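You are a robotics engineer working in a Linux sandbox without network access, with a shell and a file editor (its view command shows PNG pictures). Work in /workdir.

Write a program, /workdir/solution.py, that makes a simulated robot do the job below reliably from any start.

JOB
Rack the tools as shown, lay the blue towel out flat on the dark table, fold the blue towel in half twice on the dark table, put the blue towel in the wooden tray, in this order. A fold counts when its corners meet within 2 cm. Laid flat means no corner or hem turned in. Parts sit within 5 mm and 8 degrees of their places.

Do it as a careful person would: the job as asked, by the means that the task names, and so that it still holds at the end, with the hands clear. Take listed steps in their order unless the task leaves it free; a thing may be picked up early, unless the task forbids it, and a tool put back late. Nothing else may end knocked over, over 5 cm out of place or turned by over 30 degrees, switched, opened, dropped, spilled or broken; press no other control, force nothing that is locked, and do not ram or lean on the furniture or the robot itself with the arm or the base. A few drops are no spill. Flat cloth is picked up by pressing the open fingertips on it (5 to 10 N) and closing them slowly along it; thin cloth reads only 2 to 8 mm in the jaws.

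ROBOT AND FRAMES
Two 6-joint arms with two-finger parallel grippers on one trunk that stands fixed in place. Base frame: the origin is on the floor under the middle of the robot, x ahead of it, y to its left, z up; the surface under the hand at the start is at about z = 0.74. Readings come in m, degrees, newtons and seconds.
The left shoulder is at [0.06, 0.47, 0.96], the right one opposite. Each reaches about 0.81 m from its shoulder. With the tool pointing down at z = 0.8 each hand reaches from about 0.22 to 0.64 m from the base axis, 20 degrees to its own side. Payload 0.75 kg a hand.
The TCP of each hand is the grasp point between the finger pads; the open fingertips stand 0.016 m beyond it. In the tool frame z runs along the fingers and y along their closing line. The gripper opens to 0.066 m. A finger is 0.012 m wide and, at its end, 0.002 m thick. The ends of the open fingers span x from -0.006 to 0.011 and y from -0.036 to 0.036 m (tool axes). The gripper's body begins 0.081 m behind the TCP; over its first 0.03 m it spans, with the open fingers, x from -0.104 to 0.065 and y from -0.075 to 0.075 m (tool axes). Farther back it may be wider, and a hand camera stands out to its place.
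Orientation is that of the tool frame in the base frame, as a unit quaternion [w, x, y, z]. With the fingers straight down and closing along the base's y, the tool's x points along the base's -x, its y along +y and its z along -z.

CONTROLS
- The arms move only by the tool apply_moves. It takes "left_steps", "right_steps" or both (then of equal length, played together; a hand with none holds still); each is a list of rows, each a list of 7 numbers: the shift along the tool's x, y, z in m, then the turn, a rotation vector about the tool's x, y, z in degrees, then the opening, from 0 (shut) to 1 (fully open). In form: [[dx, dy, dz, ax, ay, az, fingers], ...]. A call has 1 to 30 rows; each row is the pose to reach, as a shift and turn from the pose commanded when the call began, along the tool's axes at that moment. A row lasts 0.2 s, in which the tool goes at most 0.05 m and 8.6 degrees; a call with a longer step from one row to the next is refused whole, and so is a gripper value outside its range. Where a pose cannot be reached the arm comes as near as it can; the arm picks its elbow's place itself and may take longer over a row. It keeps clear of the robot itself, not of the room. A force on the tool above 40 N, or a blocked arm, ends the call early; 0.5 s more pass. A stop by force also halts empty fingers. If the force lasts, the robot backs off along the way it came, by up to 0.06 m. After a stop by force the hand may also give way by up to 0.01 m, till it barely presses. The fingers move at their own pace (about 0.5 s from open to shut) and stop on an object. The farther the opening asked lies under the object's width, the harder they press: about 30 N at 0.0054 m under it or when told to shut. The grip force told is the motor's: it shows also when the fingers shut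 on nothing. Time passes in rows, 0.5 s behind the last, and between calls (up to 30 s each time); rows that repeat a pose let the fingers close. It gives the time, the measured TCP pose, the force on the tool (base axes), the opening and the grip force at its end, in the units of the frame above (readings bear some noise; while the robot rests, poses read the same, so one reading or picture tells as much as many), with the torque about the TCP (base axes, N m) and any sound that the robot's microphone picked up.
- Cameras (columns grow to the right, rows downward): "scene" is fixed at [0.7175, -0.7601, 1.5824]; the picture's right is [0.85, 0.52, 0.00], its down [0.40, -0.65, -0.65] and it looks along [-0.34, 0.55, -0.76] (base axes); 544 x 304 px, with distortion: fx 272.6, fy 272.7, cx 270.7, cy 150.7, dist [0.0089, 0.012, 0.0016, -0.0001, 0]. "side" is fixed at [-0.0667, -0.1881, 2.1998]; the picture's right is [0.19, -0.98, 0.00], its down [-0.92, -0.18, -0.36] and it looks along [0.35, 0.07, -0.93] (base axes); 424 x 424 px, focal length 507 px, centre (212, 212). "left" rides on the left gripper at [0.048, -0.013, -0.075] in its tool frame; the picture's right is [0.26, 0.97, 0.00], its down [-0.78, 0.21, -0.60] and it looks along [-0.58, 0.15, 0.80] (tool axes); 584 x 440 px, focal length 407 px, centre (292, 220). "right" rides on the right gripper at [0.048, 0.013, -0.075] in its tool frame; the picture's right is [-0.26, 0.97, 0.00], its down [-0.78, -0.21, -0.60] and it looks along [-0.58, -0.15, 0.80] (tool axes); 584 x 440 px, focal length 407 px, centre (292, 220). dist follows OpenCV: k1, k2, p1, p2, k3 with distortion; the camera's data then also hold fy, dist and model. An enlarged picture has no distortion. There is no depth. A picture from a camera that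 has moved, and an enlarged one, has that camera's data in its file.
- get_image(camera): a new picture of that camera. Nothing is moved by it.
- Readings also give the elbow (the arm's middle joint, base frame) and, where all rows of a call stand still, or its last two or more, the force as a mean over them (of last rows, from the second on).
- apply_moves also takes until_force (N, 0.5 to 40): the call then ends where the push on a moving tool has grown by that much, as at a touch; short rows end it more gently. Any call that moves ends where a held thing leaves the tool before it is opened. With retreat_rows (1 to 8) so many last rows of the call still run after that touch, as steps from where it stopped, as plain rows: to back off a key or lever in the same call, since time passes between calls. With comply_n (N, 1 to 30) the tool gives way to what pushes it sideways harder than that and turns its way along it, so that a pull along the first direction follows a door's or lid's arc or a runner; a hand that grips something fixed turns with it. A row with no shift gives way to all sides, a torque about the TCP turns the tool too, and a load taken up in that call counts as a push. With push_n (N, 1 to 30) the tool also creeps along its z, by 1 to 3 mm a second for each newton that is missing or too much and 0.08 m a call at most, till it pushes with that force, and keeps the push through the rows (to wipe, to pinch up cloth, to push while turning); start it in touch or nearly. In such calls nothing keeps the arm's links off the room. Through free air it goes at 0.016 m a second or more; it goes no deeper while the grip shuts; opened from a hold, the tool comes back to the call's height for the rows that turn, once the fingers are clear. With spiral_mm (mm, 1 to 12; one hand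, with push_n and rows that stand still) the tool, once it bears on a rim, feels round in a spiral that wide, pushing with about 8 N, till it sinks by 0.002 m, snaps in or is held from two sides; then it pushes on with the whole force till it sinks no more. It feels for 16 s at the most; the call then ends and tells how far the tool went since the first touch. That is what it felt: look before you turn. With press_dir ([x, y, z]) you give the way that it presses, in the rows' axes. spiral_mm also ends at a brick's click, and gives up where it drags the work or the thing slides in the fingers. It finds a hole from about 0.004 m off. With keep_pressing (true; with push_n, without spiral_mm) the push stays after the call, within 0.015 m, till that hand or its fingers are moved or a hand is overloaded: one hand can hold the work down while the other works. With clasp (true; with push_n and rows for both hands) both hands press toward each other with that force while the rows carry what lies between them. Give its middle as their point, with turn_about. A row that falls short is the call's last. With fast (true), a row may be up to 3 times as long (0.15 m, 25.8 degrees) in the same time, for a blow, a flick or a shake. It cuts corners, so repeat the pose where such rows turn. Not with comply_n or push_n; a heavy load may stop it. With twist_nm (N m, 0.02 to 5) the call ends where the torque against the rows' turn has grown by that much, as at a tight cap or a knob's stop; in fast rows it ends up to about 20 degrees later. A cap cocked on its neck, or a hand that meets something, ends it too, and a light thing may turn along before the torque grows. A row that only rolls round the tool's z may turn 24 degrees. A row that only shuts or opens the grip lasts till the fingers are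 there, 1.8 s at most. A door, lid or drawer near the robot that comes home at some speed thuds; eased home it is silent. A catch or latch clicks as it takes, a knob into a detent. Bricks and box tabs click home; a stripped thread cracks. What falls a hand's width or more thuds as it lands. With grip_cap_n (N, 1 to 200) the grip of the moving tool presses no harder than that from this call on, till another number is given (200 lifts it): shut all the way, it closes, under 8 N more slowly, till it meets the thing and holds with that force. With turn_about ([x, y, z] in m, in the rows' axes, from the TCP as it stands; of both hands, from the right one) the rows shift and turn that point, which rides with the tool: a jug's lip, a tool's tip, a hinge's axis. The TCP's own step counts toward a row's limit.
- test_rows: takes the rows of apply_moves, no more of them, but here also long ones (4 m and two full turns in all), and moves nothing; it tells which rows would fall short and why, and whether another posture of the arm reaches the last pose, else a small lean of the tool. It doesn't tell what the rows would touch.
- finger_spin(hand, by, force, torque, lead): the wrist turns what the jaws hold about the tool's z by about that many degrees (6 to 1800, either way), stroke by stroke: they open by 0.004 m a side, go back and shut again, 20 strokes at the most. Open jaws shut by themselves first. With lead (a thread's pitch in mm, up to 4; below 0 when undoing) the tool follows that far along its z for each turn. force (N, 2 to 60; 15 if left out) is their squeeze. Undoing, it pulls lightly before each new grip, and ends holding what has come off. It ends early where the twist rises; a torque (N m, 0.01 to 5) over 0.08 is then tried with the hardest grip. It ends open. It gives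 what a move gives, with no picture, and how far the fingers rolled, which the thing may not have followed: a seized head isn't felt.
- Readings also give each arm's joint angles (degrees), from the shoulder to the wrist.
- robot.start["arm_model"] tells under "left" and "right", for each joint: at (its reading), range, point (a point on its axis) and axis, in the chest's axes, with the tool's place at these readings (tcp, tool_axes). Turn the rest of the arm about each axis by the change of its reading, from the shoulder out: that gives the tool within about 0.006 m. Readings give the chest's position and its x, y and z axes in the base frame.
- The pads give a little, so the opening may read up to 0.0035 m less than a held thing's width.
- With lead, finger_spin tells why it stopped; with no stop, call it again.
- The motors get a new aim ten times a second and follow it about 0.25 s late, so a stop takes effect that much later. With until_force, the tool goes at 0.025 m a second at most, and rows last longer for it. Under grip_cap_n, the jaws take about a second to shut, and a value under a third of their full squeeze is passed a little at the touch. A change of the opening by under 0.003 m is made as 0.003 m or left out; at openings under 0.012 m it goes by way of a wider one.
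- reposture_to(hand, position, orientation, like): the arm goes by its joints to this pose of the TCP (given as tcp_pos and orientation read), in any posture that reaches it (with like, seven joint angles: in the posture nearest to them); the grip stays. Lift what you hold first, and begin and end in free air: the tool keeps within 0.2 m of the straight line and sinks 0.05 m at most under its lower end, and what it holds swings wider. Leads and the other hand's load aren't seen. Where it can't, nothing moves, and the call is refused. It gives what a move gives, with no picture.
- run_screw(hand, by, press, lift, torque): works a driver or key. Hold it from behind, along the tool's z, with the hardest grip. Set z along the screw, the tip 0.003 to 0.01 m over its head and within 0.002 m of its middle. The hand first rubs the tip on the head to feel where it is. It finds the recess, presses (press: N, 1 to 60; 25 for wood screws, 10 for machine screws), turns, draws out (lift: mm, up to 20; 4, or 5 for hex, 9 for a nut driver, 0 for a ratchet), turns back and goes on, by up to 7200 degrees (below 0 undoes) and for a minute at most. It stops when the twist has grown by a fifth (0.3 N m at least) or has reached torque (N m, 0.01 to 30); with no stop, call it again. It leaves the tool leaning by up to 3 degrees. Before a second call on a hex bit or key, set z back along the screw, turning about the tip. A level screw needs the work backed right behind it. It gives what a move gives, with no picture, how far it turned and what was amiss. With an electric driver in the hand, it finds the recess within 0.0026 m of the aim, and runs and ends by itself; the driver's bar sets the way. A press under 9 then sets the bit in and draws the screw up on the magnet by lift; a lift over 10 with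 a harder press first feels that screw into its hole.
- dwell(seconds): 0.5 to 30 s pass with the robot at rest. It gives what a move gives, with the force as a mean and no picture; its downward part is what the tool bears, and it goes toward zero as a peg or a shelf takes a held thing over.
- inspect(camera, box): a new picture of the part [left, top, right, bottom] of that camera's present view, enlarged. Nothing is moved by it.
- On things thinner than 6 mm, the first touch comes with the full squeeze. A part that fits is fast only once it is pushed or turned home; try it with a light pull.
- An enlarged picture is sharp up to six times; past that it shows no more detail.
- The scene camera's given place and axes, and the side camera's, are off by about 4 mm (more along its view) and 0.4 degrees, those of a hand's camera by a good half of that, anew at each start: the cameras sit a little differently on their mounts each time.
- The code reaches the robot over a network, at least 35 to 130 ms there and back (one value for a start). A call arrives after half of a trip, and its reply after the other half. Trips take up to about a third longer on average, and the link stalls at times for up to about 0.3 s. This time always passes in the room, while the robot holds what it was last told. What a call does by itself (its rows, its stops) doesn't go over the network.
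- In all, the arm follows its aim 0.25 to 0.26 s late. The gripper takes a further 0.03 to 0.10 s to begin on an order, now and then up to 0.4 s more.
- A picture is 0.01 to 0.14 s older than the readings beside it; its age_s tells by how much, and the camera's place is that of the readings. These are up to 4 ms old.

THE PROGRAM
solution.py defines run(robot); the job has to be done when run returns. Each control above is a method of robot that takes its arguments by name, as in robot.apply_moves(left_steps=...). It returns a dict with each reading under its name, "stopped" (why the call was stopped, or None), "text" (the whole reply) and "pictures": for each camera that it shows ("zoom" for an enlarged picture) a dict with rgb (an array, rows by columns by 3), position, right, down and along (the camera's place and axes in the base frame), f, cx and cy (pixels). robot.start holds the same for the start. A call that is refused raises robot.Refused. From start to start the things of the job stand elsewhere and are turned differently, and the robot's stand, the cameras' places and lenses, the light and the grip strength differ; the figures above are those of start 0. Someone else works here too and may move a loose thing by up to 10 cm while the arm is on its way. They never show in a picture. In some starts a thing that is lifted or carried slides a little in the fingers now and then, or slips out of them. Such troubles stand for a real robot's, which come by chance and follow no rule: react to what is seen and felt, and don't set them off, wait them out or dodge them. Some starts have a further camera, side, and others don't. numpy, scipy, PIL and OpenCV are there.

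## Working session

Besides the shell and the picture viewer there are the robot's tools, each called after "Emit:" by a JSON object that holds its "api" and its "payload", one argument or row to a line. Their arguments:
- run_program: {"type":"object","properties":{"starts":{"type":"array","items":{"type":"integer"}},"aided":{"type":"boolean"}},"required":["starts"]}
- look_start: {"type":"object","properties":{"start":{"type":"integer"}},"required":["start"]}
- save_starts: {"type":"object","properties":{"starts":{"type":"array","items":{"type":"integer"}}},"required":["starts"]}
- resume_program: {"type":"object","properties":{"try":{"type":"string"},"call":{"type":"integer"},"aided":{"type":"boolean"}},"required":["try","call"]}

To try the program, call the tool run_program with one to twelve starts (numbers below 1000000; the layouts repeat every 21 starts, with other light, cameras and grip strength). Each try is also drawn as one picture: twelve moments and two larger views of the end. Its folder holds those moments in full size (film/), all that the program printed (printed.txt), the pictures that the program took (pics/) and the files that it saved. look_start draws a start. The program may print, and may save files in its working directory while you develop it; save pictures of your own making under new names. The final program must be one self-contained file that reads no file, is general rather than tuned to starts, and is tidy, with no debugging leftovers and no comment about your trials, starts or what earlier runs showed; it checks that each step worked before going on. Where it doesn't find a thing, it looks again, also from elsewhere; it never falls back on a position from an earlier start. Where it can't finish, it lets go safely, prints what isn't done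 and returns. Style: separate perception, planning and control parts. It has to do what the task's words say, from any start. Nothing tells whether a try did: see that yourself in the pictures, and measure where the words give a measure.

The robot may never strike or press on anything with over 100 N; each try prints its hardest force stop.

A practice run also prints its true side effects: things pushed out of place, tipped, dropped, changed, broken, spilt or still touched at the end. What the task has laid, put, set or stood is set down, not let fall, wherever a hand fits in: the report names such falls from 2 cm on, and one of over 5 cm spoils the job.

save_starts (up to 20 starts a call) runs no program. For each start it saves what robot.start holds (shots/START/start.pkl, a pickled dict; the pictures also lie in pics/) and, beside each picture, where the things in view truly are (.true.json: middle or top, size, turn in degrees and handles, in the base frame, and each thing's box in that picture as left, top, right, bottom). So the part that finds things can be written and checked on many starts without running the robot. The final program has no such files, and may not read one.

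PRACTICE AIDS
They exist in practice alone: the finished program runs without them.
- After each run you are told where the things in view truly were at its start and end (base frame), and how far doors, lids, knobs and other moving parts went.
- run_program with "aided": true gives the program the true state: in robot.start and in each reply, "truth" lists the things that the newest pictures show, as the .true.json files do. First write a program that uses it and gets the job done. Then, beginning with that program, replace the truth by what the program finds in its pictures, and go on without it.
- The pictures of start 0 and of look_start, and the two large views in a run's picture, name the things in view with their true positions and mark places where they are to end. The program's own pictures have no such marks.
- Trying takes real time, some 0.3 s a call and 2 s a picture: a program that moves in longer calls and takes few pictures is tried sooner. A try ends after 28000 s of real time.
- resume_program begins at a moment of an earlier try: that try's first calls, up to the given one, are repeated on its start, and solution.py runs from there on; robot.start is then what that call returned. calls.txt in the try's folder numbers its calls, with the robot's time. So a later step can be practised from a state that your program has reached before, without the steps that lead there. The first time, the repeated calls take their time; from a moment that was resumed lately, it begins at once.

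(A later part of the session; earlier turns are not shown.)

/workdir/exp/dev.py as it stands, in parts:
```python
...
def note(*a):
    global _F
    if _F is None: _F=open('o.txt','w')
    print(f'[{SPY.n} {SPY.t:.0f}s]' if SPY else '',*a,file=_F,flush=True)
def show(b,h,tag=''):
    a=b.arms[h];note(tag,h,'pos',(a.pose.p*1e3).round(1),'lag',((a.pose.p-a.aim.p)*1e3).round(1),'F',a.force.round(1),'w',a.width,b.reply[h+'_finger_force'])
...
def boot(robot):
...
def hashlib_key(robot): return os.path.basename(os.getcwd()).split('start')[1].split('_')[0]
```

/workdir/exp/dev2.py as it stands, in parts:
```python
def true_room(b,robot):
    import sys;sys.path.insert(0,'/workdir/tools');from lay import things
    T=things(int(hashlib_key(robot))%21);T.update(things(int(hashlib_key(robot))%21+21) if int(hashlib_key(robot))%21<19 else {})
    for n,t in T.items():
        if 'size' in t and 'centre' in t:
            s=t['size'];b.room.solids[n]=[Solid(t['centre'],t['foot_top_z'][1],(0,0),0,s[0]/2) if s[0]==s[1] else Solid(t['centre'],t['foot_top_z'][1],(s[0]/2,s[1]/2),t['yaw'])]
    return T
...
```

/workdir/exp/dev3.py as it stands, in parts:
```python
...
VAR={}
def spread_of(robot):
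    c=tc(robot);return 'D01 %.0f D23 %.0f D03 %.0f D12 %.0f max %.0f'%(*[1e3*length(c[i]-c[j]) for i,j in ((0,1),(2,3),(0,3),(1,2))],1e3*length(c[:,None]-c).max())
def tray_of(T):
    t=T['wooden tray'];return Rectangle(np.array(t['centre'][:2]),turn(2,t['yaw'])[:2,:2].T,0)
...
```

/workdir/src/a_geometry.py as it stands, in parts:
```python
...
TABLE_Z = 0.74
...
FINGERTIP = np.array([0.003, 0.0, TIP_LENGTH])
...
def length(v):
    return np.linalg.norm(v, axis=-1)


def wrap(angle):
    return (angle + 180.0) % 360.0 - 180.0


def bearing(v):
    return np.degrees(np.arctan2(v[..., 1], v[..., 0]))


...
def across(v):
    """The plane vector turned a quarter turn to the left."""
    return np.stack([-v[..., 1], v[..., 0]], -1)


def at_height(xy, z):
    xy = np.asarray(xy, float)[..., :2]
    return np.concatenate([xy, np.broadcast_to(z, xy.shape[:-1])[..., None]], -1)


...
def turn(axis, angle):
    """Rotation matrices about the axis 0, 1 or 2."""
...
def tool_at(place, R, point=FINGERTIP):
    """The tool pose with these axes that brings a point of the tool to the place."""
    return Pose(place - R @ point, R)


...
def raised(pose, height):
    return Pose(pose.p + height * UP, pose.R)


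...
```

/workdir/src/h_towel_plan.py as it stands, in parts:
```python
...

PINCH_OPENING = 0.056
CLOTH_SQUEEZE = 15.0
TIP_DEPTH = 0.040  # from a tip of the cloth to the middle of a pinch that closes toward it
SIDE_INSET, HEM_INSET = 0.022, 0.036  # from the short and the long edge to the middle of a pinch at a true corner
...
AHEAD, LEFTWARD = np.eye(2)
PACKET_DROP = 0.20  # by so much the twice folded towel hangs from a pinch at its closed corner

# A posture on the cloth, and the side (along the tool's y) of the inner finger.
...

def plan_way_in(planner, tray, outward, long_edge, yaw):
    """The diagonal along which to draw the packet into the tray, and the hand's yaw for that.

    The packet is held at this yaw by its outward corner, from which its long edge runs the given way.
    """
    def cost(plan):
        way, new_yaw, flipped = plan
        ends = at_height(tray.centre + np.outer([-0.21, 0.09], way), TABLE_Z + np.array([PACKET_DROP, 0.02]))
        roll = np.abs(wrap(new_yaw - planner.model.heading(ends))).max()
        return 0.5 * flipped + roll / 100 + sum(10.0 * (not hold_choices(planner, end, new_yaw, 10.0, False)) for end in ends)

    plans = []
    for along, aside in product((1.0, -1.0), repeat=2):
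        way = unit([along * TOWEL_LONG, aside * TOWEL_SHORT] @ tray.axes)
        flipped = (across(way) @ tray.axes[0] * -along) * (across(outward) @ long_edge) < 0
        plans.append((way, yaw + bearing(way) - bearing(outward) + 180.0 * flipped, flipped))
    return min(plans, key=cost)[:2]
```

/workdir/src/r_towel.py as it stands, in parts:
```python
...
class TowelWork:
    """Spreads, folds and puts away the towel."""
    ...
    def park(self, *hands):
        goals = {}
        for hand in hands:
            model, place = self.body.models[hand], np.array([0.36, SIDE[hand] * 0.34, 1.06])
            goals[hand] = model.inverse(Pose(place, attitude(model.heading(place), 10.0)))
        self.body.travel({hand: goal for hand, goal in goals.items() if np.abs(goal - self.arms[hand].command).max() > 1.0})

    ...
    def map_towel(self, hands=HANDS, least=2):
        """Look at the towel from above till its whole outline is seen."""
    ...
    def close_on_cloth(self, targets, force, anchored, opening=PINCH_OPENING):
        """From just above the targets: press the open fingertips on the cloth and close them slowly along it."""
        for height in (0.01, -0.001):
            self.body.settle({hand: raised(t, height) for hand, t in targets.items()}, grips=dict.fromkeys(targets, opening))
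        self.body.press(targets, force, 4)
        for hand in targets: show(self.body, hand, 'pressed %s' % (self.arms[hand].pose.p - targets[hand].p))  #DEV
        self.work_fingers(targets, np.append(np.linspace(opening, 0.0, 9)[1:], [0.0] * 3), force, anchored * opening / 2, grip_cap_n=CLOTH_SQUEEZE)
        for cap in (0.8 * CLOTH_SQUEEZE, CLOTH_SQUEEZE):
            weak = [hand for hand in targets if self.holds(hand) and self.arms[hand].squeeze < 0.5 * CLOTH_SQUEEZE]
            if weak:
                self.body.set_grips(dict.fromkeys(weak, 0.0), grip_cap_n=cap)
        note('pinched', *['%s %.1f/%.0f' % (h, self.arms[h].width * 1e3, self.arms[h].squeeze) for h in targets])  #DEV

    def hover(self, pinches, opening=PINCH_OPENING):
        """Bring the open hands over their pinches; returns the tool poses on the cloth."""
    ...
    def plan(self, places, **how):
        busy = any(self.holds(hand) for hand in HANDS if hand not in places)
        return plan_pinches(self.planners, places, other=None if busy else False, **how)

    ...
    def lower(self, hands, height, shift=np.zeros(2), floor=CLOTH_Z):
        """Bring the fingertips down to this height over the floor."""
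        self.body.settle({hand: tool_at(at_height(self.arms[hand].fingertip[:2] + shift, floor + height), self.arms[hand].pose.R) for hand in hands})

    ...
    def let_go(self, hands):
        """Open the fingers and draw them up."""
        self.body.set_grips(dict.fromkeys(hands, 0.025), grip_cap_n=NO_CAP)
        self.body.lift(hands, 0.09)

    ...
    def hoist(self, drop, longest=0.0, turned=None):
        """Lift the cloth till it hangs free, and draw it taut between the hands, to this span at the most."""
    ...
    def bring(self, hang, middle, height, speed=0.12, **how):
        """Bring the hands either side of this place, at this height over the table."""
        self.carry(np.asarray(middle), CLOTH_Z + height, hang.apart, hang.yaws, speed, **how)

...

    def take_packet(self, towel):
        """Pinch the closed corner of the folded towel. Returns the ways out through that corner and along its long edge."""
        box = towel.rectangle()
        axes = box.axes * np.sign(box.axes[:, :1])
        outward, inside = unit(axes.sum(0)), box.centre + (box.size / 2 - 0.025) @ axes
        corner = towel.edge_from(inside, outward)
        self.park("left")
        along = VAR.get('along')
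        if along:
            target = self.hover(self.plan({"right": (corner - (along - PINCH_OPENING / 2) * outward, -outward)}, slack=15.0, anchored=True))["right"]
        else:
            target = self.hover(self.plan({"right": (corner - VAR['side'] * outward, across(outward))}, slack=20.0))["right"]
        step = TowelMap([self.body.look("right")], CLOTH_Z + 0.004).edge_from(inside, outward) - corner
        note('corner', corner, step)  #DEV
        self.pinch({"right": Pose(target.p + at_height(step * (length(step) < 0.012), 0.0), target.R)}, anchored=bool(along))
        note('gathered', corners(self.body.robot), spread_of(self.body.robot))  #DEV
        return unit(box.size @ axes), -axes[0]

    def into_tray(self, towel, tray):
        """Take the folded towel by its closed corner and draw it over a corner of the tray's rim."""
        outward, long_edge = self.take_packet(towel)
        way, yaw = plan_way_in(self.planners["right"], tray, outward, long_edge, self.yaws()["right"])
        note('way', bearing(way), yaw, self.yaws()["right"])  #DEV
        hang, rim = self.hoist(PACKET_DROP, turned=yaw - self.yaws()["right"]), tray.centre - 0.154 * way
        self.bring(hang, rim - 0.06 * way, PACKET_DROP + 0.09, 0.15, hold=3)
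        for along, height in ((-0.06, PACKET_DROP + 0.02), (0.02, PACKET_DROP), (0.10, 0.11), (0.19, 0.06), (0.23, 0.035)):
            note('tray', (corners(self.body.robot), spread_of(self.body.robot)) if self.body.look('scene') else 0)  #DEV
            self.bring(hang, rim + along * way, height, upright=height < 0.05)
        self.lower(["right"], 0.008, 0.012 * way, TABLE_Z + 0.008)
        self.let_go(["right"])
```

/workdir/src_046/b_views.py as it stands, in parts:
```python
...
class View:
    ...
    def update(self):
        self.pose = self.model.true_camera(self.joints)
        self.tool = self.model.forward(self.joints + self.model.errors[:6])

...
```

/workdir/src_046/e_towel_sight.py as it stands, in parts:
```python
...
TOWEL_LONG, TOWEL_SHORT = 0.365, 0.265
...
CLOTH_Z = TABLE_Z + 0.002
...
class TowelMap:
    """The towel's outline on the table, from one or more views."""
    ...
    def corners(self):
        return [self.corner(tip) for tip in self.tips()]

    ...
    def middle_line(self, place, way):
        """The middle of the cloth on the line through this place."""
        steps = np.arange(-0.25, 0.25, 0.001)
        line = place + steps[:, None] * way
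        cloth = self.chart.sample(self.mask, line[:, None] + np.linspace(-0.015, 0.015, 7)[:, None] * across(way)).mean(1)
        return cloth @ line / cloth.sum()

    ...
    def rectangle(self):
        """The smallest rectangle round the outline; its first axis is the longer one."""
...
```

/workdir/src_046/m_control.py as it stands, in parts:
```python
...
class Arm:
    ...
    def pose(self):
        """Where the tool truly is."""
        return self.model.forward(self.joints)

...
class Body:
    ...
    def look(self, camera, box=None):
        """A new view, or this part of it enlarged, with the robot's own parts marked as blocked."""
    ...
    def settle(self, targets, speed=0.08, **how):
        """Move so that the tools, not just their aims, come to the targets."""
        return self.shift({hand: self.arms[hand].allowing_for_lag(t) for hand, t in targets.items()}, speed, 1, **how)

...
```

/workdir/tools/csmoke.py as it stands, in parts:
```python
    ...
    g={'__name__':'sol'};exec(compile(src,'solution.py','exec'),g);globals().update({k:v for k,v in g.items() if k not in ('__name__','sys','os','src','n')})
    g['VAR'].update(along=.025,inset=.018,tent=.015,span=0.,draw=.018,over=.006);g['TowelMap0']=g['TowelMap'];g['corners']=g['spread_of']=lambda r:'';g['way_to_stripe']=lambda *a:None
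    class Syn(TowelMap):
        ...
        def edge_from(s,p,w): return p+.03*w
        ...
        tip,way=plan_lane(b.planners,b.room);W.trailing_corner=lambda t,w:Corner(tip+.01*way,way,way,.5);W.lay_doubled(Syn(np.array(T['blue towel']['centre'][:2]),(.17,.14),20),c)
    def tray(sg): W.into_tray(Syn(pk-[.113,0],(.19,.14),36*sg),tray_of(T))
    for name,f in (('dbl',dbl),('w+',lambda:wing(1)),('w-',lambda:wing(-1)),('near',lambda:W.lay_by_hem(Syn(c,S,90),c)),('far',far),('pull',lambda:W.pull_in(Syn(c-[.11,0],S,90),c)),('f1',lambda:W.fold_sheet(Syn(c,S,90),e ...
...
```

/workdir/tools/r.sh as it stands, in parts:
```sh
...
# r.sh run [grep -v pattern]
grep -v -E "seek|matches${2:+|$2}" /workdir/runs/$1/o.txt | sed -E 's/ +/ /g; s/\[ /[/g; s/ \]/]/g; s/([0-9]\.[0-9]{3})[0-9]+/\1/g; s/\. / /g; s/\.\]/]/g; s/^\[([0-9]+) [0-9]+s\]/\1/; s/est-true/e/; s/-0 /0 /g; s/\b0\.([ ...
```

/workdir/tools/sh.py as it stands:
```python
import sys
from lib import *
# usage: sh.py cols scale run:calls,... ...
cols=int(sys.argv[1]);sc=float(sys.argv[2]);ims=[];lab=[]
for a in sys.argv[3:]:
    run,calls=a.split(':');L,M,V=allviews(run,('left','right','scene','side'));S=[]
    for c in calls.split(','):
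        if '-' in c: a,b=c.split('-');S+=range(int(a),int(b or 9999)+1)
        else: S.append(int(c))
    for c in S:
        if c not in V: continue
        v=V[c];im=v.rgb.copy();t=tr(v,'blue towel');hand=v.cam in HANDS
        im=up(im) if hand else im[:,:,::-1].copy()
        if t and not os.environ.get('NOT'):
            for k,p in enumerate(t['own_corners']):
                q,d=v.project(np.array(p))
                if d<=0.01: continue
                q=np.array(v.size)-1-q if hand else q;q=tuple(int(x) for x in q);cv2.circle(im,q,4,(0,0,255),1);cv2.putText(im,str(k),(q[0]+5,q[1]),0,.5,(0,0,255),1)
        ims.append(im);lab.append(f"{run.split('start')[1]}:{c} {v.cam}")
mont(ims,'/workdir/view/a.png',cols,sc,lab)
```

```bash
cd /workdir; python3 - <<'E'
p='src/r_towel.py';s=open(p).read()
a=s.index('    def take_packet')
s=s[:a]+'''    def take_packet(self, towel):
        """Pinch the middle of the second fold, with one finger on top and the other beside it. Returns the way out through it."""
        box = towel.rectangle()
        outward = box.axes[0] * np.sign(box.axes[0][0])
        inside = towel.middle_line(box.centre + (box.size[0] / 2 - 0.03) * outward, across(outward))
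        edge = towel.edge_from(inside, outward)
        self.park("left")
        target = self.hover(self.plan({"right": (edge - (VAR['depth'] - PACKET_OPENING / 2) * outward, -outward)}, slack=0.0, anchored=True), PACKET_OPENING)["right"]
        step = TowelMap([self.body.look("right")], CLOTH_Z + 0.004).edge_from(inside, outward) - edge
        note('edge', edge, step)  #DEV
        target = tool_at(target.p + target.R @ FINGERTIP + at_height(step * (length(step) < 0.008), 0.002), target.R @ turn(0, -self.inner["right"] * VAR['lean']))
        self.body.settle({"right": raised(target, 0.028)})
        self.close_on_cloth({"right": target}, 8.0, True, PACKET_OPENING)
        self.body.look("right")  #DEV
        note('gathered', corners(self.body.robot), spread_of(self.body.robot))  #DEV
        return outward

    def into_tray(self, towel, tray):
        """Take the folded towel by its fold and draw it over the rim into the tray."""
        outward, way = self.take_packet(towel), -tray.axes[0] * np.sign(tray.axes[0][1])
        drop = TOWEL_LONG / 2 - VAR['depth']
        hang = self.hoist(drop, turned=wrap(bearing(way) - bearing(outward)))
        self.bring(hang, tray.centre - 0.18 * way, drop + 0.07, 0.15, hold=3)
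        for along, height in ((-0.17, drop + 0.015), (-0.08, drop + 0.01), (-0.01, 0.09), (0.04, 0.04), (0.06, 0.025)):
            note('tray', (corners(self.body.robot), spread_of(self.body.robot)) if self.body.look('scene') and self.body.look('right') else 0)  #DEV
            self.bring(hang, tray.centre + along * way, height, 0.10, upright=height < 0.05)
        self.lower(["right"], 0.008, 0.008 * way, TABLE_Z + 0.008)
        self.let_go(["right"])


'''
s=s.replace("""        for hand in targets: show(self.body, hand, 'pressed %s' % (self.arms[hand].pose.p - targets[hand].p))  #DEV
""","""        for hand in targets: show(self.body, hand, 'pressed %s' % (self.arms[hand].pose.p - targets[hand].p))  #DEV
        if opening != PINCH_OPENING: self.body.look('right')  #DEV
""")
open(p,'w').write(s)
p='src/h_towel_plan.py';s=open(p).read()
a=s.index('def plan_way_in')
s=s[:a].rstrip()+'\n\n\n'
s=s.replace("PINCH_OPENING = 0.056\n","PINCH_OPENING = 0.056\nPACKET_OPENING = 0.048\n")
s=s.replace("PACKET_DROP = 0.20  # by so much the twice folded towel hangs from a pinch at its closed corner\n","")
open(p,'w').write(s)
p='tools/csmoke.py';s=open(p).read()
s=s.replace("over=.006","over=.006,depth=.035,lean=4.5").replace("Syn(pk-[.113,0],(.19,.14),36*sg)","Syn(np.array([.39,c[1]]),(.19,.14),5*sg)")
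open(p,'w').write(s)
E
cat > exp/f7.py <<'E'
TMAX=1e9
def main(robot):
    b,_=boot(robot);T=true_room(b,robot);W=TowelWork(b,np.array([.38,-.045]))
    if int(hashlib_key(robot))%21==14: b.room.solids.pop('shaker cap')
    VAR.update(depth=.035,lean=4.5)
    m=W.map_towel(least=1);t=tray_of(T);W.into_tray(m,t);W.place=t.centre;W.map_towel(['right'],1);note('TRAY',spread_of(robot))
E
tools/build.sh exp/f7.py; cd tools; ONLY="t+" python3 csmoke.py 5 0 3 9 14 19
```

```text
5 [ 0.415 -0.03 ] crowd 0.00 [ 0.49 -0.09] t+ Trouble('the arms cannot hold the towel there')@['bring', 'carry', 'plan_holds'] []
0 [ 0.415 -0.09 ] crowd 0.00 [ 0.49 -0.14] t+ Trouble('the arms cannot hold the towel there')@['bring', 'carry', 'plan_holds'] []
UNEASY right -3.2875884548912495 [ 41.1568  70.2876  37.0407  43.8488  57.5959 -74.9487]
UNEASY right -4.743982601781525 [ 41.1568  71.744   36.2453  44.1429  57.1204 -75.4939]
UNEASY right -4.743982601781525 [ 41.1568  71.744   36.2453  44.1429  57.1204 -75.4939]
UNEASY right -4.743982601781525 [ 41.1568  71.744   36.2453  44.1429  57.1204 -75.4939]
3 [0.415 0.055] crowd 0.19 [0.49 0.01] t+ Trouble('the arms cannot hold the towel there')@['bring', 'carry', 'plan_holds'] []
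9 [ 0.415 -0.115] crowd 0.00 [ 0.49 -0.14] t+ Trouble('the arms cannot hold the towel there')@['bring', 'carry', 'plan_holds'] []
14 [0.415 0.1  ] crowd 0.00 [0.49 0.03] t+ Slip()@['into_tray', 'take_packet', 'hover'] []
19 [ 0.415 -0.075] crowd 0.00 [ 0.49 -0.14] t+ Trouble('the arms cannot hold the towel there')@['bring', 'carry', 'plan_holds'] []
```

Emit:
{"api": "resume_program", "payload": {
  "try": "048_start5",
  "call": 190,
  "aided": true
}}

```text
start 5: the program ran to its end; ended at 355 s after 34 calls; force stops 0; side effects: bar towel is still touched; picture: runs/049_start5/film.png
truly, at the start (base frame, m): tool stand middle [0.597, 0.318, 0.766], turned -91.0 degrees; small shaker middle [0.485, 0.576, 0.789], turned 4.0 degrees; copper jigger middle [0.478, 0.213, 0.776], turned 84.0 degrees; walnut muddler middle [0.361, 0.4, 0.816], turned -65.0 degrees; short bar spoon middle [0.304, 0.413, 0.757], turned -87.0 degrees; strainer top middle [0.469, 0.411, 0.764], turned 60.0 degrees; shaker cap middle [0.407, 0.491, 0.751], turned 174.0 degrees; blue towel middle [0.644, -0.284, 0.76], its own corners [[0.679, -0.314, 0.741], [0.74, -0.245, 0.741], [0.662, -0.233, 0.786], [0.547, -0.405, 0.742]], 23% lying open; dark table top [0.63, 0.0, 0.74], turned -90.0 degrees; wooden tray top [0.386, -0.382, 0.746], turned -87.0 degrees; spoon rest middle [0.304, 0.418, 0.748], turned -87.0 degrees
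truly, at the end (base frame, m): tool stand middle [0.597, 0.318, 0.766], turned -91.0 degrees; small shaker middle [0.485, 0.576, 0.789], turned 4.0 degrees; copper jigger middle [0.478, 0.213, 0.776], turned 84.0 degrees; walnut muddler middle [0.361, 0.4, 0.816], turned -65.0 degrees; short bar spoon middle [0.304, 0.413, 0.757], turned -87.0 degrees; strainer top middle [0.469, 0.411, 0.764], turned 60.0 degrees; shaker cap middle [0.407, 0.491, 0.751], turned 174.0 degrees; blue towel middle [0.369, -0.351, 0.758], its own corners [[0.417, -0.262, 0.758], [0.401, -0.263, 0.769], [0.403, -0.26, 0.777], [0.399, -0.267, 0.769]], 22% lying open; dark table top [0.63, 0.0, 0.74], turned -90.0 degrees; wooden tray top [0.386, -0.382, 0.746], turned -87.0 degrees; wooden tray middle [0.386, -0.382, 0.755], turned -87.0 degrees; spoon rest middle [0.304, 0.418, 0.748], turned -87.0 degrees
 z) for hand in yaws}, yaws, upright)
  File "solution.py", line 1356, in plan_holds
    raise Trouble("the arms cannot hold the towel there")
<run_path>.Trouble: the arms cannot hold the towel there

wall 150 cpu 1
```

```bash
cd /workdir/tools; cut -c1-220 ../runs/049_start5/o.txt; rm -f ../view/a.png; NOT=1 python3 sh.py 4 .7 049_start5:3-100 2>&1 | tail -3
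```

```text
[7 325s] MAP area 0.293 misfit 0.0130 [0.1984 0.1517] [np.float64(0.4), np.float64(0.7), np.float64(0.3), np.float64(1.6), np.float64(1.8)] [302  28 741] [291  13 741] [288  16 744] [296  15 747] open 0.26
[10 331s] edge [ 0.4888 -0.0395] [-0.009  -0.0004]
[14 336s] pressed [ 0.0018  0.0017 -0.0006] right pos [481.1 -44.9 759.2] lag [-3.6 -2.5  3. ] F [-6.6 -5.8  8.7] w 0.047 0.1
[16 339s] pinched right 9.0/12
[17 339s] gathered [306  27 741] [295  12 741] [292  15 744] [300  13 747] open 0.25 D01 19 D23 9 D03 16 D12 5 max 19
[22 346s] tray ('[ 392 -214  765] [ 380 -219  766] [ 381 -203  760] [ 382 -198  775] open 0.08', 'D01 13 D23 16 D03 21 D12 17 max 23')
[25 348s] tray ('[ 403 -223  741] [ 383 -222  741] [ 389 -210  741] [ 377 -204  741] open 0.1', 'D01 20 D23 13 D03 32 D12 13 max 32')
[28 350s] tray ('[ 403 -224  741] [ 384 -221  741] [ 388 -209  741] [ 390 -216  744] open 0.14', 'D01 19 D23 8 D03 16 D12 13 max 21')
[31 352s] tray ('[ 409 -232  741] [ 391 -226  743] [ 393 -216  742] [ 395 -219  757] open 0.22', 'D01 19 D23 15 D03 25 D12 10 max 25')
[34 354s] tray ('[ 417 -262  758] [ 401 -263  769] [ 403 -260  777] [ 399 -267  769] open 0.22', 'D01 19 D23 11 D03 22 D12 9 max 24')
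[34 354s] no hold {'right': array([ 0.3891, -0.4419,  0.767 ])} {'right': np.float64(4.210330757794665)} {'right': 0}
[34 354s] Traceback (most recent call last):
  File "solution.py", line 2567, in run
    try: main(SPY)
         ~~~~^^^^^
  File "solution.py", line 2670, in main
    m=W.map_towel(least=1);t=tray_of(T);W.into_tray(m,t);W.place=t.centre;W.map_towel(['right'],1);note('TRAY',spread_of(robot))
                                        ~~~~~~~~~~~^^^^^
  File "solution.py", line 2528, in into_tray
    self.bring(hang, tray.centre + along * way, height, 0.10, upright=height < 0.05)
    ~~~~~~~~~~^^^^^^^^^^^^^^^^^^^^^^^^^^^^^^^^^^^^^^^^^^^^^^^^^^^^^^^^^^^^^^^^^^^^^^
  File "solution.py", line 2271, in bring
    self.carry(np.asarray(middle), CLOTH_Z + height, hang.apart, hang.yaws, speed, **how)
    ~~~~~~~~~~^^^^^^^^^^^^^^^^^^^^^^^^^^^^^^^^^^^^^^^^^^^^^^^^^^^^^^^^^^^^^^^^^^^^^^^^^^^
  File "solution.py", line 2241, in carry
    goals = plan_holds(self.planners, {hand: at_height(middle + SIDE[hand] * apart / 2, z) for hand in yaws}, yaws, upright)
  File "solution.py", line 1356, in plan_holds
    raise Trouble("the arms cannot hold the towel there")
<run_path>.Trouble: the arms cannot hold the towel there
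```

View /workdir/view/a.png

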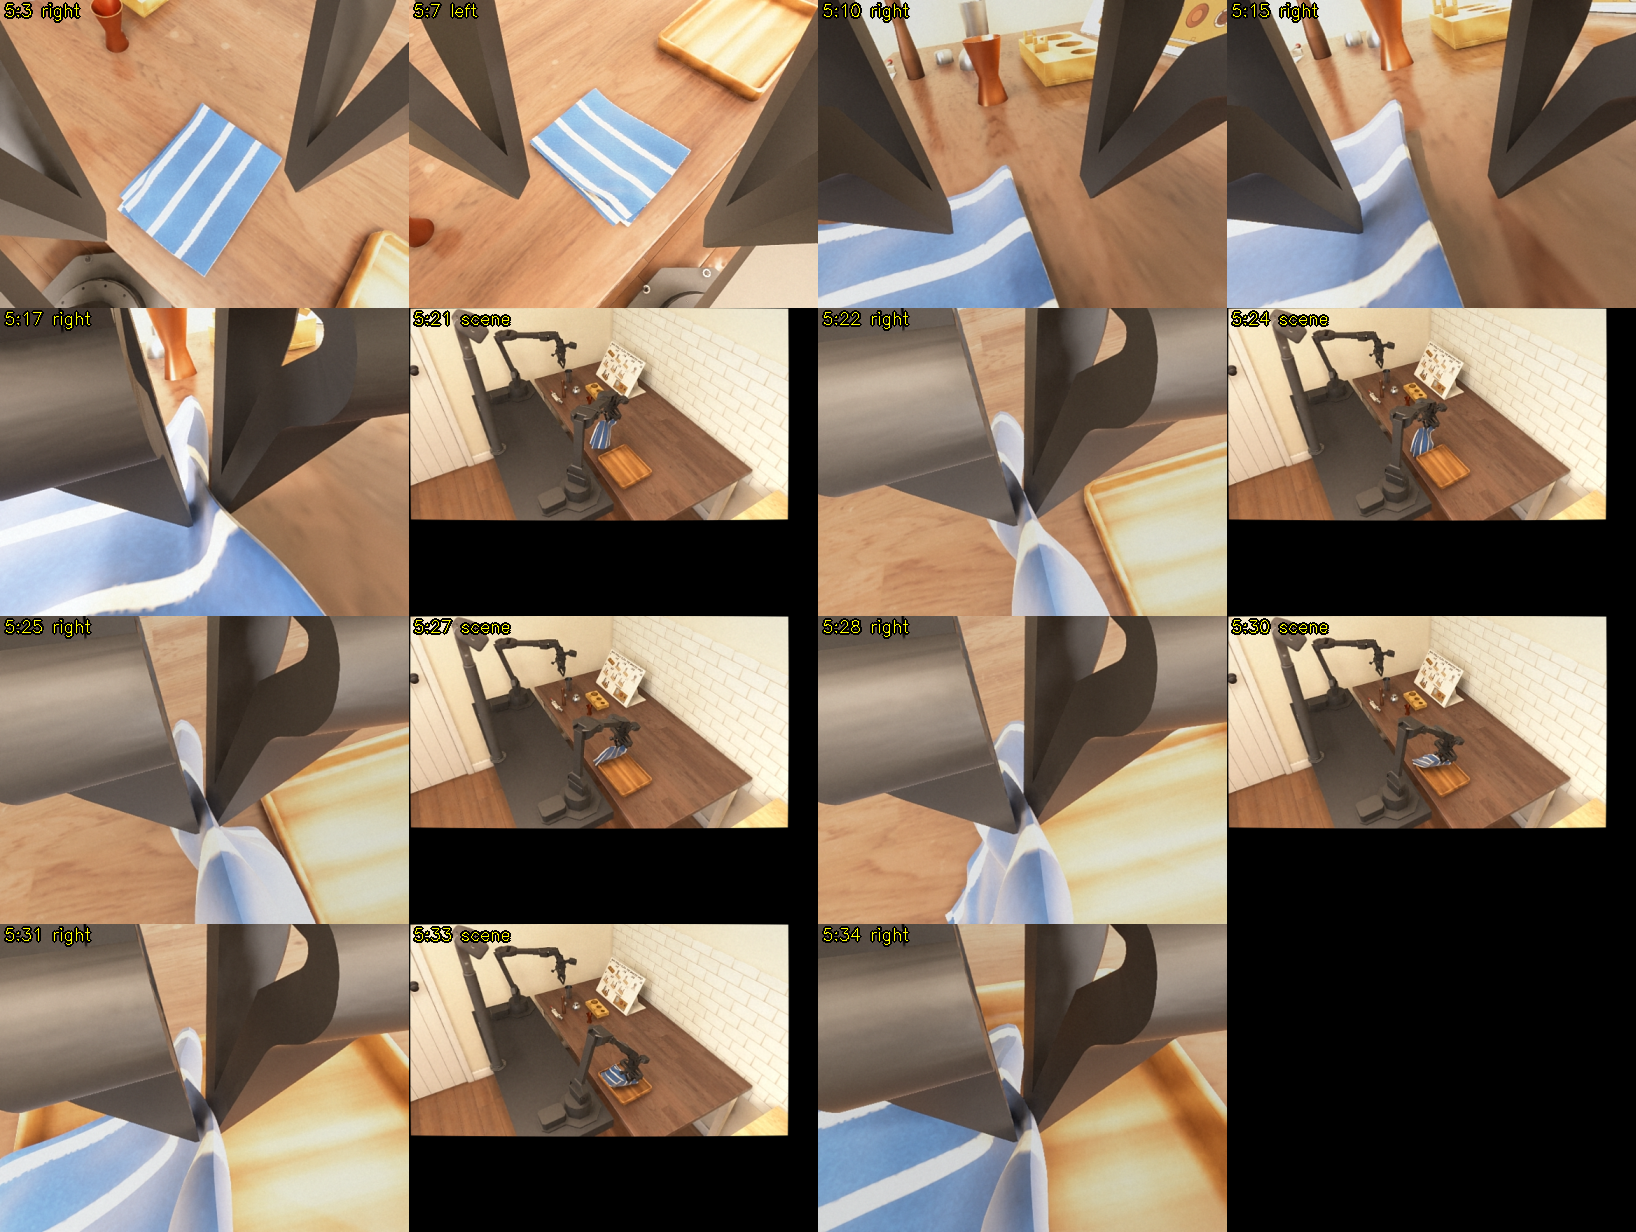

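```bash
cd /workdir; cat src/c_things.py | sed -n 1,114p | cut -c1-200; grep -n "solids" src/d_thing_sight.py src/p_survey.py src/q_rack.py src/i_rack_plan.py | cut -c1-220
```

```text
# ======================================================================================
# Perception: what the rigid things look like
# ======================================================================================

def line(a, b, spacing=0.005):
    """Points along a straight edge, each followed by the edge's direction."""
    a, b = np.array(a, float), np.array(b, float)
    count = max(int(length(b - a) / spacing), 1)
    return np.hstack([a + (np.arange(count)[:, None] + 0.5) / count * (b - a), np.tile(unit(b - a), (count, 1))])


def oval(centre, radii, spacing=0.003):
    """Points round a level ellipse, each followed by its direction there."""
    spokes = direction(np.linspace(0.0, 360.0, max(int(2 * np.pi * np.mean(radii) / spacing), 12), endpoint=False))
    return np.hstack([centre + at_height(spokes * radii, 0.0), at_height(unit(across(spokes) * radii), 0.0)])


def frame(half, z, spacing=0.005):
    """The four edges of a level rectangle round the origin."""
    corners = at_height(np.array([[1, 1], [-1, 1], [-1, -1], [1, -1]]) * half, z)
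    return np.vstack([line(a, b, spacing) for a, b in zip(corners, np.roll(corners, 1, 0))])


class Shape:
    """A thing's edges in its own frame, whose origin is under its middle on the table.

    It fills the blocks (x, y, half length, half width, rounding, height) and may stand at any yaw within the range.
    """

    def __init__(self, edges, blocks, yaws=(0.0, 360.0), red_spot=None):
        self.edges, self.blocks, self.yaws, self.red_spot = edges, blocks, yaws, red_spot
        self.level_edges = edges[np.abs(edges[:, 5]) < 1e-6]
        self.reach = length(edges[:, :2]).max()
        self.height = max(block[5] for block in blocks)

    def contour(self, eye):
        return self.edges


class TurnedShape(Shape):
    """A thing that is round about its upright axis. Its profile (radius, height) runs from the foot upward."""

    def __init__(self, profile, lid_rings=()):
        self.profile = np.array(profile)
        rising = self.profile[:np.argmax(self.profile[:, 1]) + 1]
        self.levels = np.linspace(0.0, rising[-1, 1], 40)
        self.radii = np.interp(self.levels, rising[:, 1], rising[:, 0])
        self.radius, self.foot_radius = self.profile[:, 0].max(), self.profile[0, 0]
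        self.normals = -across(unit(np.diff(self.profile, axis=0, prepend=[[0.0, 0.0]])))
        self.rings = [oval((0.0, 0.0, z), (r, r)) for r, z in self.profile[:-1]]
        self.lid = [oval((0.0, 0.0, rising[-1, 1]), (r, r)) for r in lid_rings]
        blocks = [(0.0, 0.0, 0.0, 0.0, r, z) for n, (r, z) in enumerate(rising) if r >= rising[n:, 0].max()]
        super().__init__(np.vstack(self.rings + self.lid), blocks, yaws=(0.0, 0.0))

    def radius_at(self, z):
        return np.interp(z, self.levels, self.radii)

    def contour(self, eye):
        """The outline and the sharp rims that show from this place."""
        parts = list(self.lid)
        for ring, start, end, before, normal in zip(self.rings, self.profile, self.profile[1:], self.normals, self.normals[1:]):
            outward = ring[:, :2] @ eye[:2] / start[0] - start[0]
            facing = [n[0] * outward + n[1] * (eye[2] - start[1]) > 0 for n in (before, normal)]
            parts.append(ring[facing[0] | facing[1] if before @ normal < 0.75 else facing[0] != facing[1]])
            lever, grazing = normal[0] * length(eye[:2]), normal @ start - normal[1] * eye[2]
            if abs(grazing) < lever:
                for side in (-1.0, 1.0):
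                    spoke = direction(bearing(eye) + side * np.degrees(np.arccos(grazing / lever)))
                    parts.append(line(at_height(start[0] * spoke, start[1]), at_height(end[0] * spoke, end[1]), 0.003))
        edges = np.vstack(parts)
        points = edges[:, None, :3]
        share = (self.levels - points[..., 2]) / (eye[2] - points[..., 2] + 1e-9)
        sights = points[..., :2] + share[..., None] * (eye[:2] - points[..., :2])
        return edges[~((share > 0.003) & (share < 1.0) & (length(sights) < self.radii - 0.0008) & (points[..., 2] < self.height)).any(1)]


class Slice:
    """What lies between two heights of a shape."""

    def __init__(self, shape, low, high):
        self.shape, self.low, self.high, self.yaws = shape, low, high, shape.yaws

    def contour(self, eye):
        edges = self.shape.contour(eye)
        return edges[(self.low <= edges[:, 2]) & (edges[:, 2] <= self.high)]


STAND_HALF, STAND_TOP, HOLE_FLOOR = np.array([0.100, 0.048]), 0.032, 0.008
HOLES = {"shaker": (-0.062, 0.012, 0.0276), "jigger": (0.012, 0.012, 0.0202), "muddler": (0.072, 0.012, 0.0162)}
FORKS, FORK_Y, FORK_SADDLE, FORK_TOP = (-0.045, 0.035), -0.036, 0.044, 0.053
REST_TOP, SHAFT_THICKNESS, SHAFT_WIDTH = 0.016, 0.003, 0.006
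SHAFT_Z = REST_TOP + SHAFT_THICKNESS / 2
KNOB = np.array([-0.086, 0.0, SHAFT_Z])

SHAPES = {
    "stand": Shape(np.vstack([frame(STAND_HALF, STAND_TOP)] + [oval((x, y, STAND_TOP), (r, r)) for x, y, r in HOLES.values()]),
                   [(0.0, 0.0, *STAND_HALF, 0.0, STAND_TOP)] + [(x, FORK_Y, 0.004, 0.010, 0.0, FORK_TOP) for x in FORKS]),
    "shaker": TurnedShape([(0.0244, 0.0), (0.0302, 0.098), (0.0288, 0.098), (0.0287, 0.096)]),
    "strainer": TurnedShape([(0.0317, 0.0), (0.0317, 0.011), (0.0282, 0.020), (0.023, 0.029), (0.0154, 0.0334), (0.0154, 0.048), (0.0, 0.048)],
                            lid_rings=(0.0083, 0.0112)),
    "jigger": TurnedShape([(0.0187, 0.0), (0.012, 0.031), (0.0218, 0.073), (0.0207, 0.073), (0.0203, 0.071)]),
    "muddler": TurnedShape([(0.0141, 0.0009), (0.015, 0.003), (0.0147, 0.035), (0.0093, 0.084), (0.0126, 0.140), (0.0112, 0.147), (0.006, 0.152), (0.0, 0.152)]),
    "spoon": Shape(np.vstack([line((-0.079, y, REST_TOP + 0.0025), (0.061, y, REST_TOP + 0.0025)) for y in (-0.003, 0.003)]
                             + [oval(KNOB, (0.0076, 0.0058), 0.0015), oval((0.0775, 0.0, SHAFT_Z), (0.017, 0.012), 0.002)]),
                   [(0.0, 0.0, 0.094, 0.013, 0.0, 0.023)], red_spot=KNOB),
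    "cap": TurnedShape([(0.0174, 0.0), (0.0174, 0.0185), (0.0151, 0.0228), (0.0, 0.0228)]),
    "leaflet": Shape(np.vstack([line((-0.21, y, z), (0.21, y, z), 0.01) for y, z in ((-0.096, 0.002), (0.0, 0.265))]
                               + [line((x, -0.096, 0.002), (x, 0.0, 0.265), 0.01) for x in (-0.21, 0.21)]),
                     [(0.0, 0.0, 0.215, 0.098 - 0.36 * z, 0.0, z + 0.033) for z in np.arange(8) * 0.033], yaws=(-150.0, -30.0)),
    "tray": Shape(np.vstack([frame((0.125, 0.100), 0.030, 0.008), frame((0.119, 0.094), 0.030, 0.008)]),
                  [(0.0, 0.0, 0.125, 0.100, 0.0, 0.030)], yaws=(0.0, 180.0)),
}


src/d_thing_sight.py:157:    """The best sighting of a thing that stands between these corners and off the solids that are taken; or None."""
src/d_thing_sight.py:186:def solids_of(shape, pose):
src/p_survey.py:38:    """Where the rigid things are, as last seen; the room's solids follow."""
src/p_survey.py:45:        self.body.room.solids[name] = solids_of(SHAPES[name], pose)
src/p_survey.py:49:        self.body.room.solids.pop(name, None)
src/p_survey.py:63:        taken = [solid for other, solids in self.body.room.solids.items() if other != name for solid in solids]
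src/p_survey.py:86:        self.body.room.solids[name] = [Solid(near, TABLE_Z + max(SHAPES[name].height, height), radius=0.1 + SHAPES[name].reach)]
src/q_rack.py:97:            self.body.room.solids.setdefault("spoon rest", [Solid(hold.origin.p, TABLE_Z + REST_TOP, (0.05, 0.016), bearing(hold.origin.R[:, 0]))])
```

```bash
cd /workdir; for s in 5 14 25 26 35 39 47 56 68 77 89 98; do echo "== $s"; grep -E "MAP|^\[[0-9]+ [0-9]+s\] (tip|hems|LOST|FLAT|edge|pulled|no )" runs/045_start$s/o.txt | sed -E 's/np.float64\(([0-9.a-z]+)\)/\1/g; s/array//g' | awk '/FLAT/{exit} {print}' | sed -E 's/^\[([0-9]+) ([0-9]+)s\] tip.*flaw=([0-9.a-z]{1,3})[0-9]*\) (0\.[0-9]{3}).*/\1 \2s tip flaw \3 reach \4/; s/^\[([0-9]+) ([0-9]+)s\] MAP area ([0-9.]+) misfit ([0-9.]+).*\] open (.*)/\1 \2s MAP \3 open \5/; s/^\[([0-9]+) ([0-9]+)s\] hems \[\((0\.[0-9]{3}).*/hem \3/; s/^\[[0-9]+ [0-9]+s\] (edge|pulled).*/\1/; s/^\[[0-9]+ [0-9]+s\] //' | tr '\n' '|' | cut -c1-900; echo; done
```

```text
== 5
4 6s MAP 0.254 open 0.23|22 44s tip flaw 0.6 reach 0.375|55 106s MAP 0.629 open 0.58|hem 0.344|edge|87 157s MAP 0.786 open 0.73|pulled|106 189s MAP 1.069 open 1.0|

== 14
12 24s MAP 0.244 open 0.23|29 66s tip flaw 0.2 reach 0.305|51 118s tip flaw 2.2 reach 0.378|81 178s MAP 0.509 open 0.48|hem 0.347|edge|114 230s MAP 0.804 open 0.75|hem 0.368|148 284s MAP 0.948 open 0.87|pulled|164 313s MAP 0.945 open 0.89|hem 0.378|edge|196 363s MAP 0.764 open 0.72|pulled|212 392s MAP 1.007 open 0.94|

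== 25
4 6s MAP 0.206 open 0.2|20 42s tip flaw 2.9 reach 0.291|40 95s tip flaw 2.3 reach 0.338|62 150s tip flaw 1.3 reach 0.361|92 210s MAP 0.367 open 0.35|hems []|108 246s tip flaw 2.9 reach 0.383|137 295s MAP 0.574 open 0.53|hems []|153 329s tip flaw 1.4 reach 0.358|173 377s tip flaw 1.7 reach 0.339|

== 26
4 6s MAP 0.252 open 0.23|22 44s tip flaw 0.5 reach 0.378|LOST|44 83s MAP 0.197 open 0.19|60 122s tip flaw 2.6 reach 0.212|83 175s tip flaw 1.4 reach 0.381|113 237s MAP 0.450 open 0.42|hems []|128 268s tip flaw 1.4 reach 0.308|148 313s tip flaw 2.1 reach 0.366|181 376s MAP 0.598 open 0.56|hem 0.357|edge|209 418s MAP 0.685 open 0.65|pulled|

== 35
12 24s MAP 0.241 open 0.23|30 62s tip flaw 0.4 reach 0.354|50 113s tip flaw 0.4 reach 0.378|80 176s MAP 0.622 open 0.59|hem 0.365|edge|114 228s MAP 0.919 open 0.87|hem 0.322|146 278s MAP 0.937 open 0.86|pulled|164 306s MAP 0.945 open 0.89|hem 0.367|edge|196 355s MAP 0.901 open 0.87|pulled|214 384s MAP 1.075 open 1.0|

== 39
4 7s MAP 0.262 open 0.25|20 42s tip flaw 0.3 reach 0.358|40 89s tip flaw 0.8 reach 0.378|71 148s MAP 0.268 open 0.25|90 194s tip flaw 1.2 reach 0.349|110 244s tip flaw 0.4 reach 0.370|140 300s MAP 0.434 open 0.41|hem 0.354|edge|175 354s MAP 0.800 open 0.76|pulled|191 384s MAP 0.983 open 0.93|hem 0.362|edge|

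== 47
4 6s MAP 0.253 open 0.23|20 43s tip flaw 0.5 reach 0.367|50 94s MAP 0.499 open 0.45|hem 0.294|edge|    note('MAP area %.3f misfit %.4f' % (towel.area / TOWEL_LONG / TOWEL_SHORT, towel.misfit(towel.rectangle().size)), towel.rectangle().size, [round(c.flaw, 1) for c in towel.corners()], corners(self.body.robot))  #DEV|

== 56
12 25s MAP 0.244 open 0.23|29 67s tip flaw 0.3 reach 0.280|51 121s tip flaw 0.5 reach 0.364|83 190s MAP 0.623 open 0.58|hem 0.369|edge|116 243s MAP 0.760 open 0.71|pulled|132 272s MAP 1.051 open 0.98|hem 0.370|edge|165 324s MAP 0.839 open 0.77|pulled|181 351s MAP 1.078 open 1.0|hem 0.370|edge|214 404s MAP 0.851 open 0.79|pulled|

== 68
4 6s MAP 0.252 open 0.23|22 43s tip flaw 1.9 reach 0.353|42 93s tip flaw 0.8 reach 0.312|71 160s tip flaw 2.3 reach 0.386|101 222s MAP 0.579 open 0.56|hem 0.341|edge|130 265s MAP 0.658 open 0.63|pulled|146 293s MAP 1.047 open 0.97|pulled|167 325s MAP 1.050 open 0.98|

== 77
12 24s MAP 0.241 open 0.23|29 65s tip flaw 0.3 reach 0.298|51 116s tip flaw 2.1 reach 0.302|no pinch plan|59 132s MAP 0.402 open 0.38|hem 0.322|edge|    note('MAP area %.3f misfit %.4f' % (towel.area / TOWEL_LONG / TOWEL_SHORT, towel.misfit(towel.rectangle().size)), towel.rectangle().size, [round(c.flaw, 1) for c in towel.corners()], corners(self.body.robot))  #DEV|

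== 89
4 6s MAP 0.254 open 0.23|22 44s tip flaw 2.3 reach 0.365|52 96s MAP 0.488 open 0.46|hem 0.351|83 153s MAP 0.630 open 0.58|hem 0.349|edge|    note('MAP area %.3f misfit %.4f' % (towel.area / TOWEL_LONG / TOWEL_SHORT, towel.misfit(towel.rectangle().size)), towel.rectangle().size, [round(c.flaw, 1) for c in towel.corners()], corners(self.body.robot))  #DEV|

== 98
12 24s MAP 0.241 open 0.23|30 70s tip flaw 0.4 reach 0.313|53 123s tip flaw 1.2 reach 0.356|86 184s MAP 0.589 open 0.55|hem 0.383|edge|    note('MAP area %.3f misfit %.4f' % (towel.area / TOWEL_LONG / TOWEL_SHORT, towel.misfit(towel.rectangle().size)), towel.rectangle().size, [round(c.flaw, 1) for c in towel.corners()], corners(self.body.robot))  #DEV|
```

```bash
cd /workdir/tools; rm -f ../view/a.png; python3 sh.py 4 .75 045_start35:161-164 045_start56:129-132 045_start56:178-181 045_start68:143-146,164-167 045_start39:188-191 045_start14:161-164,209-212 2>&1 | tail -3
```

```text
(no output)
```

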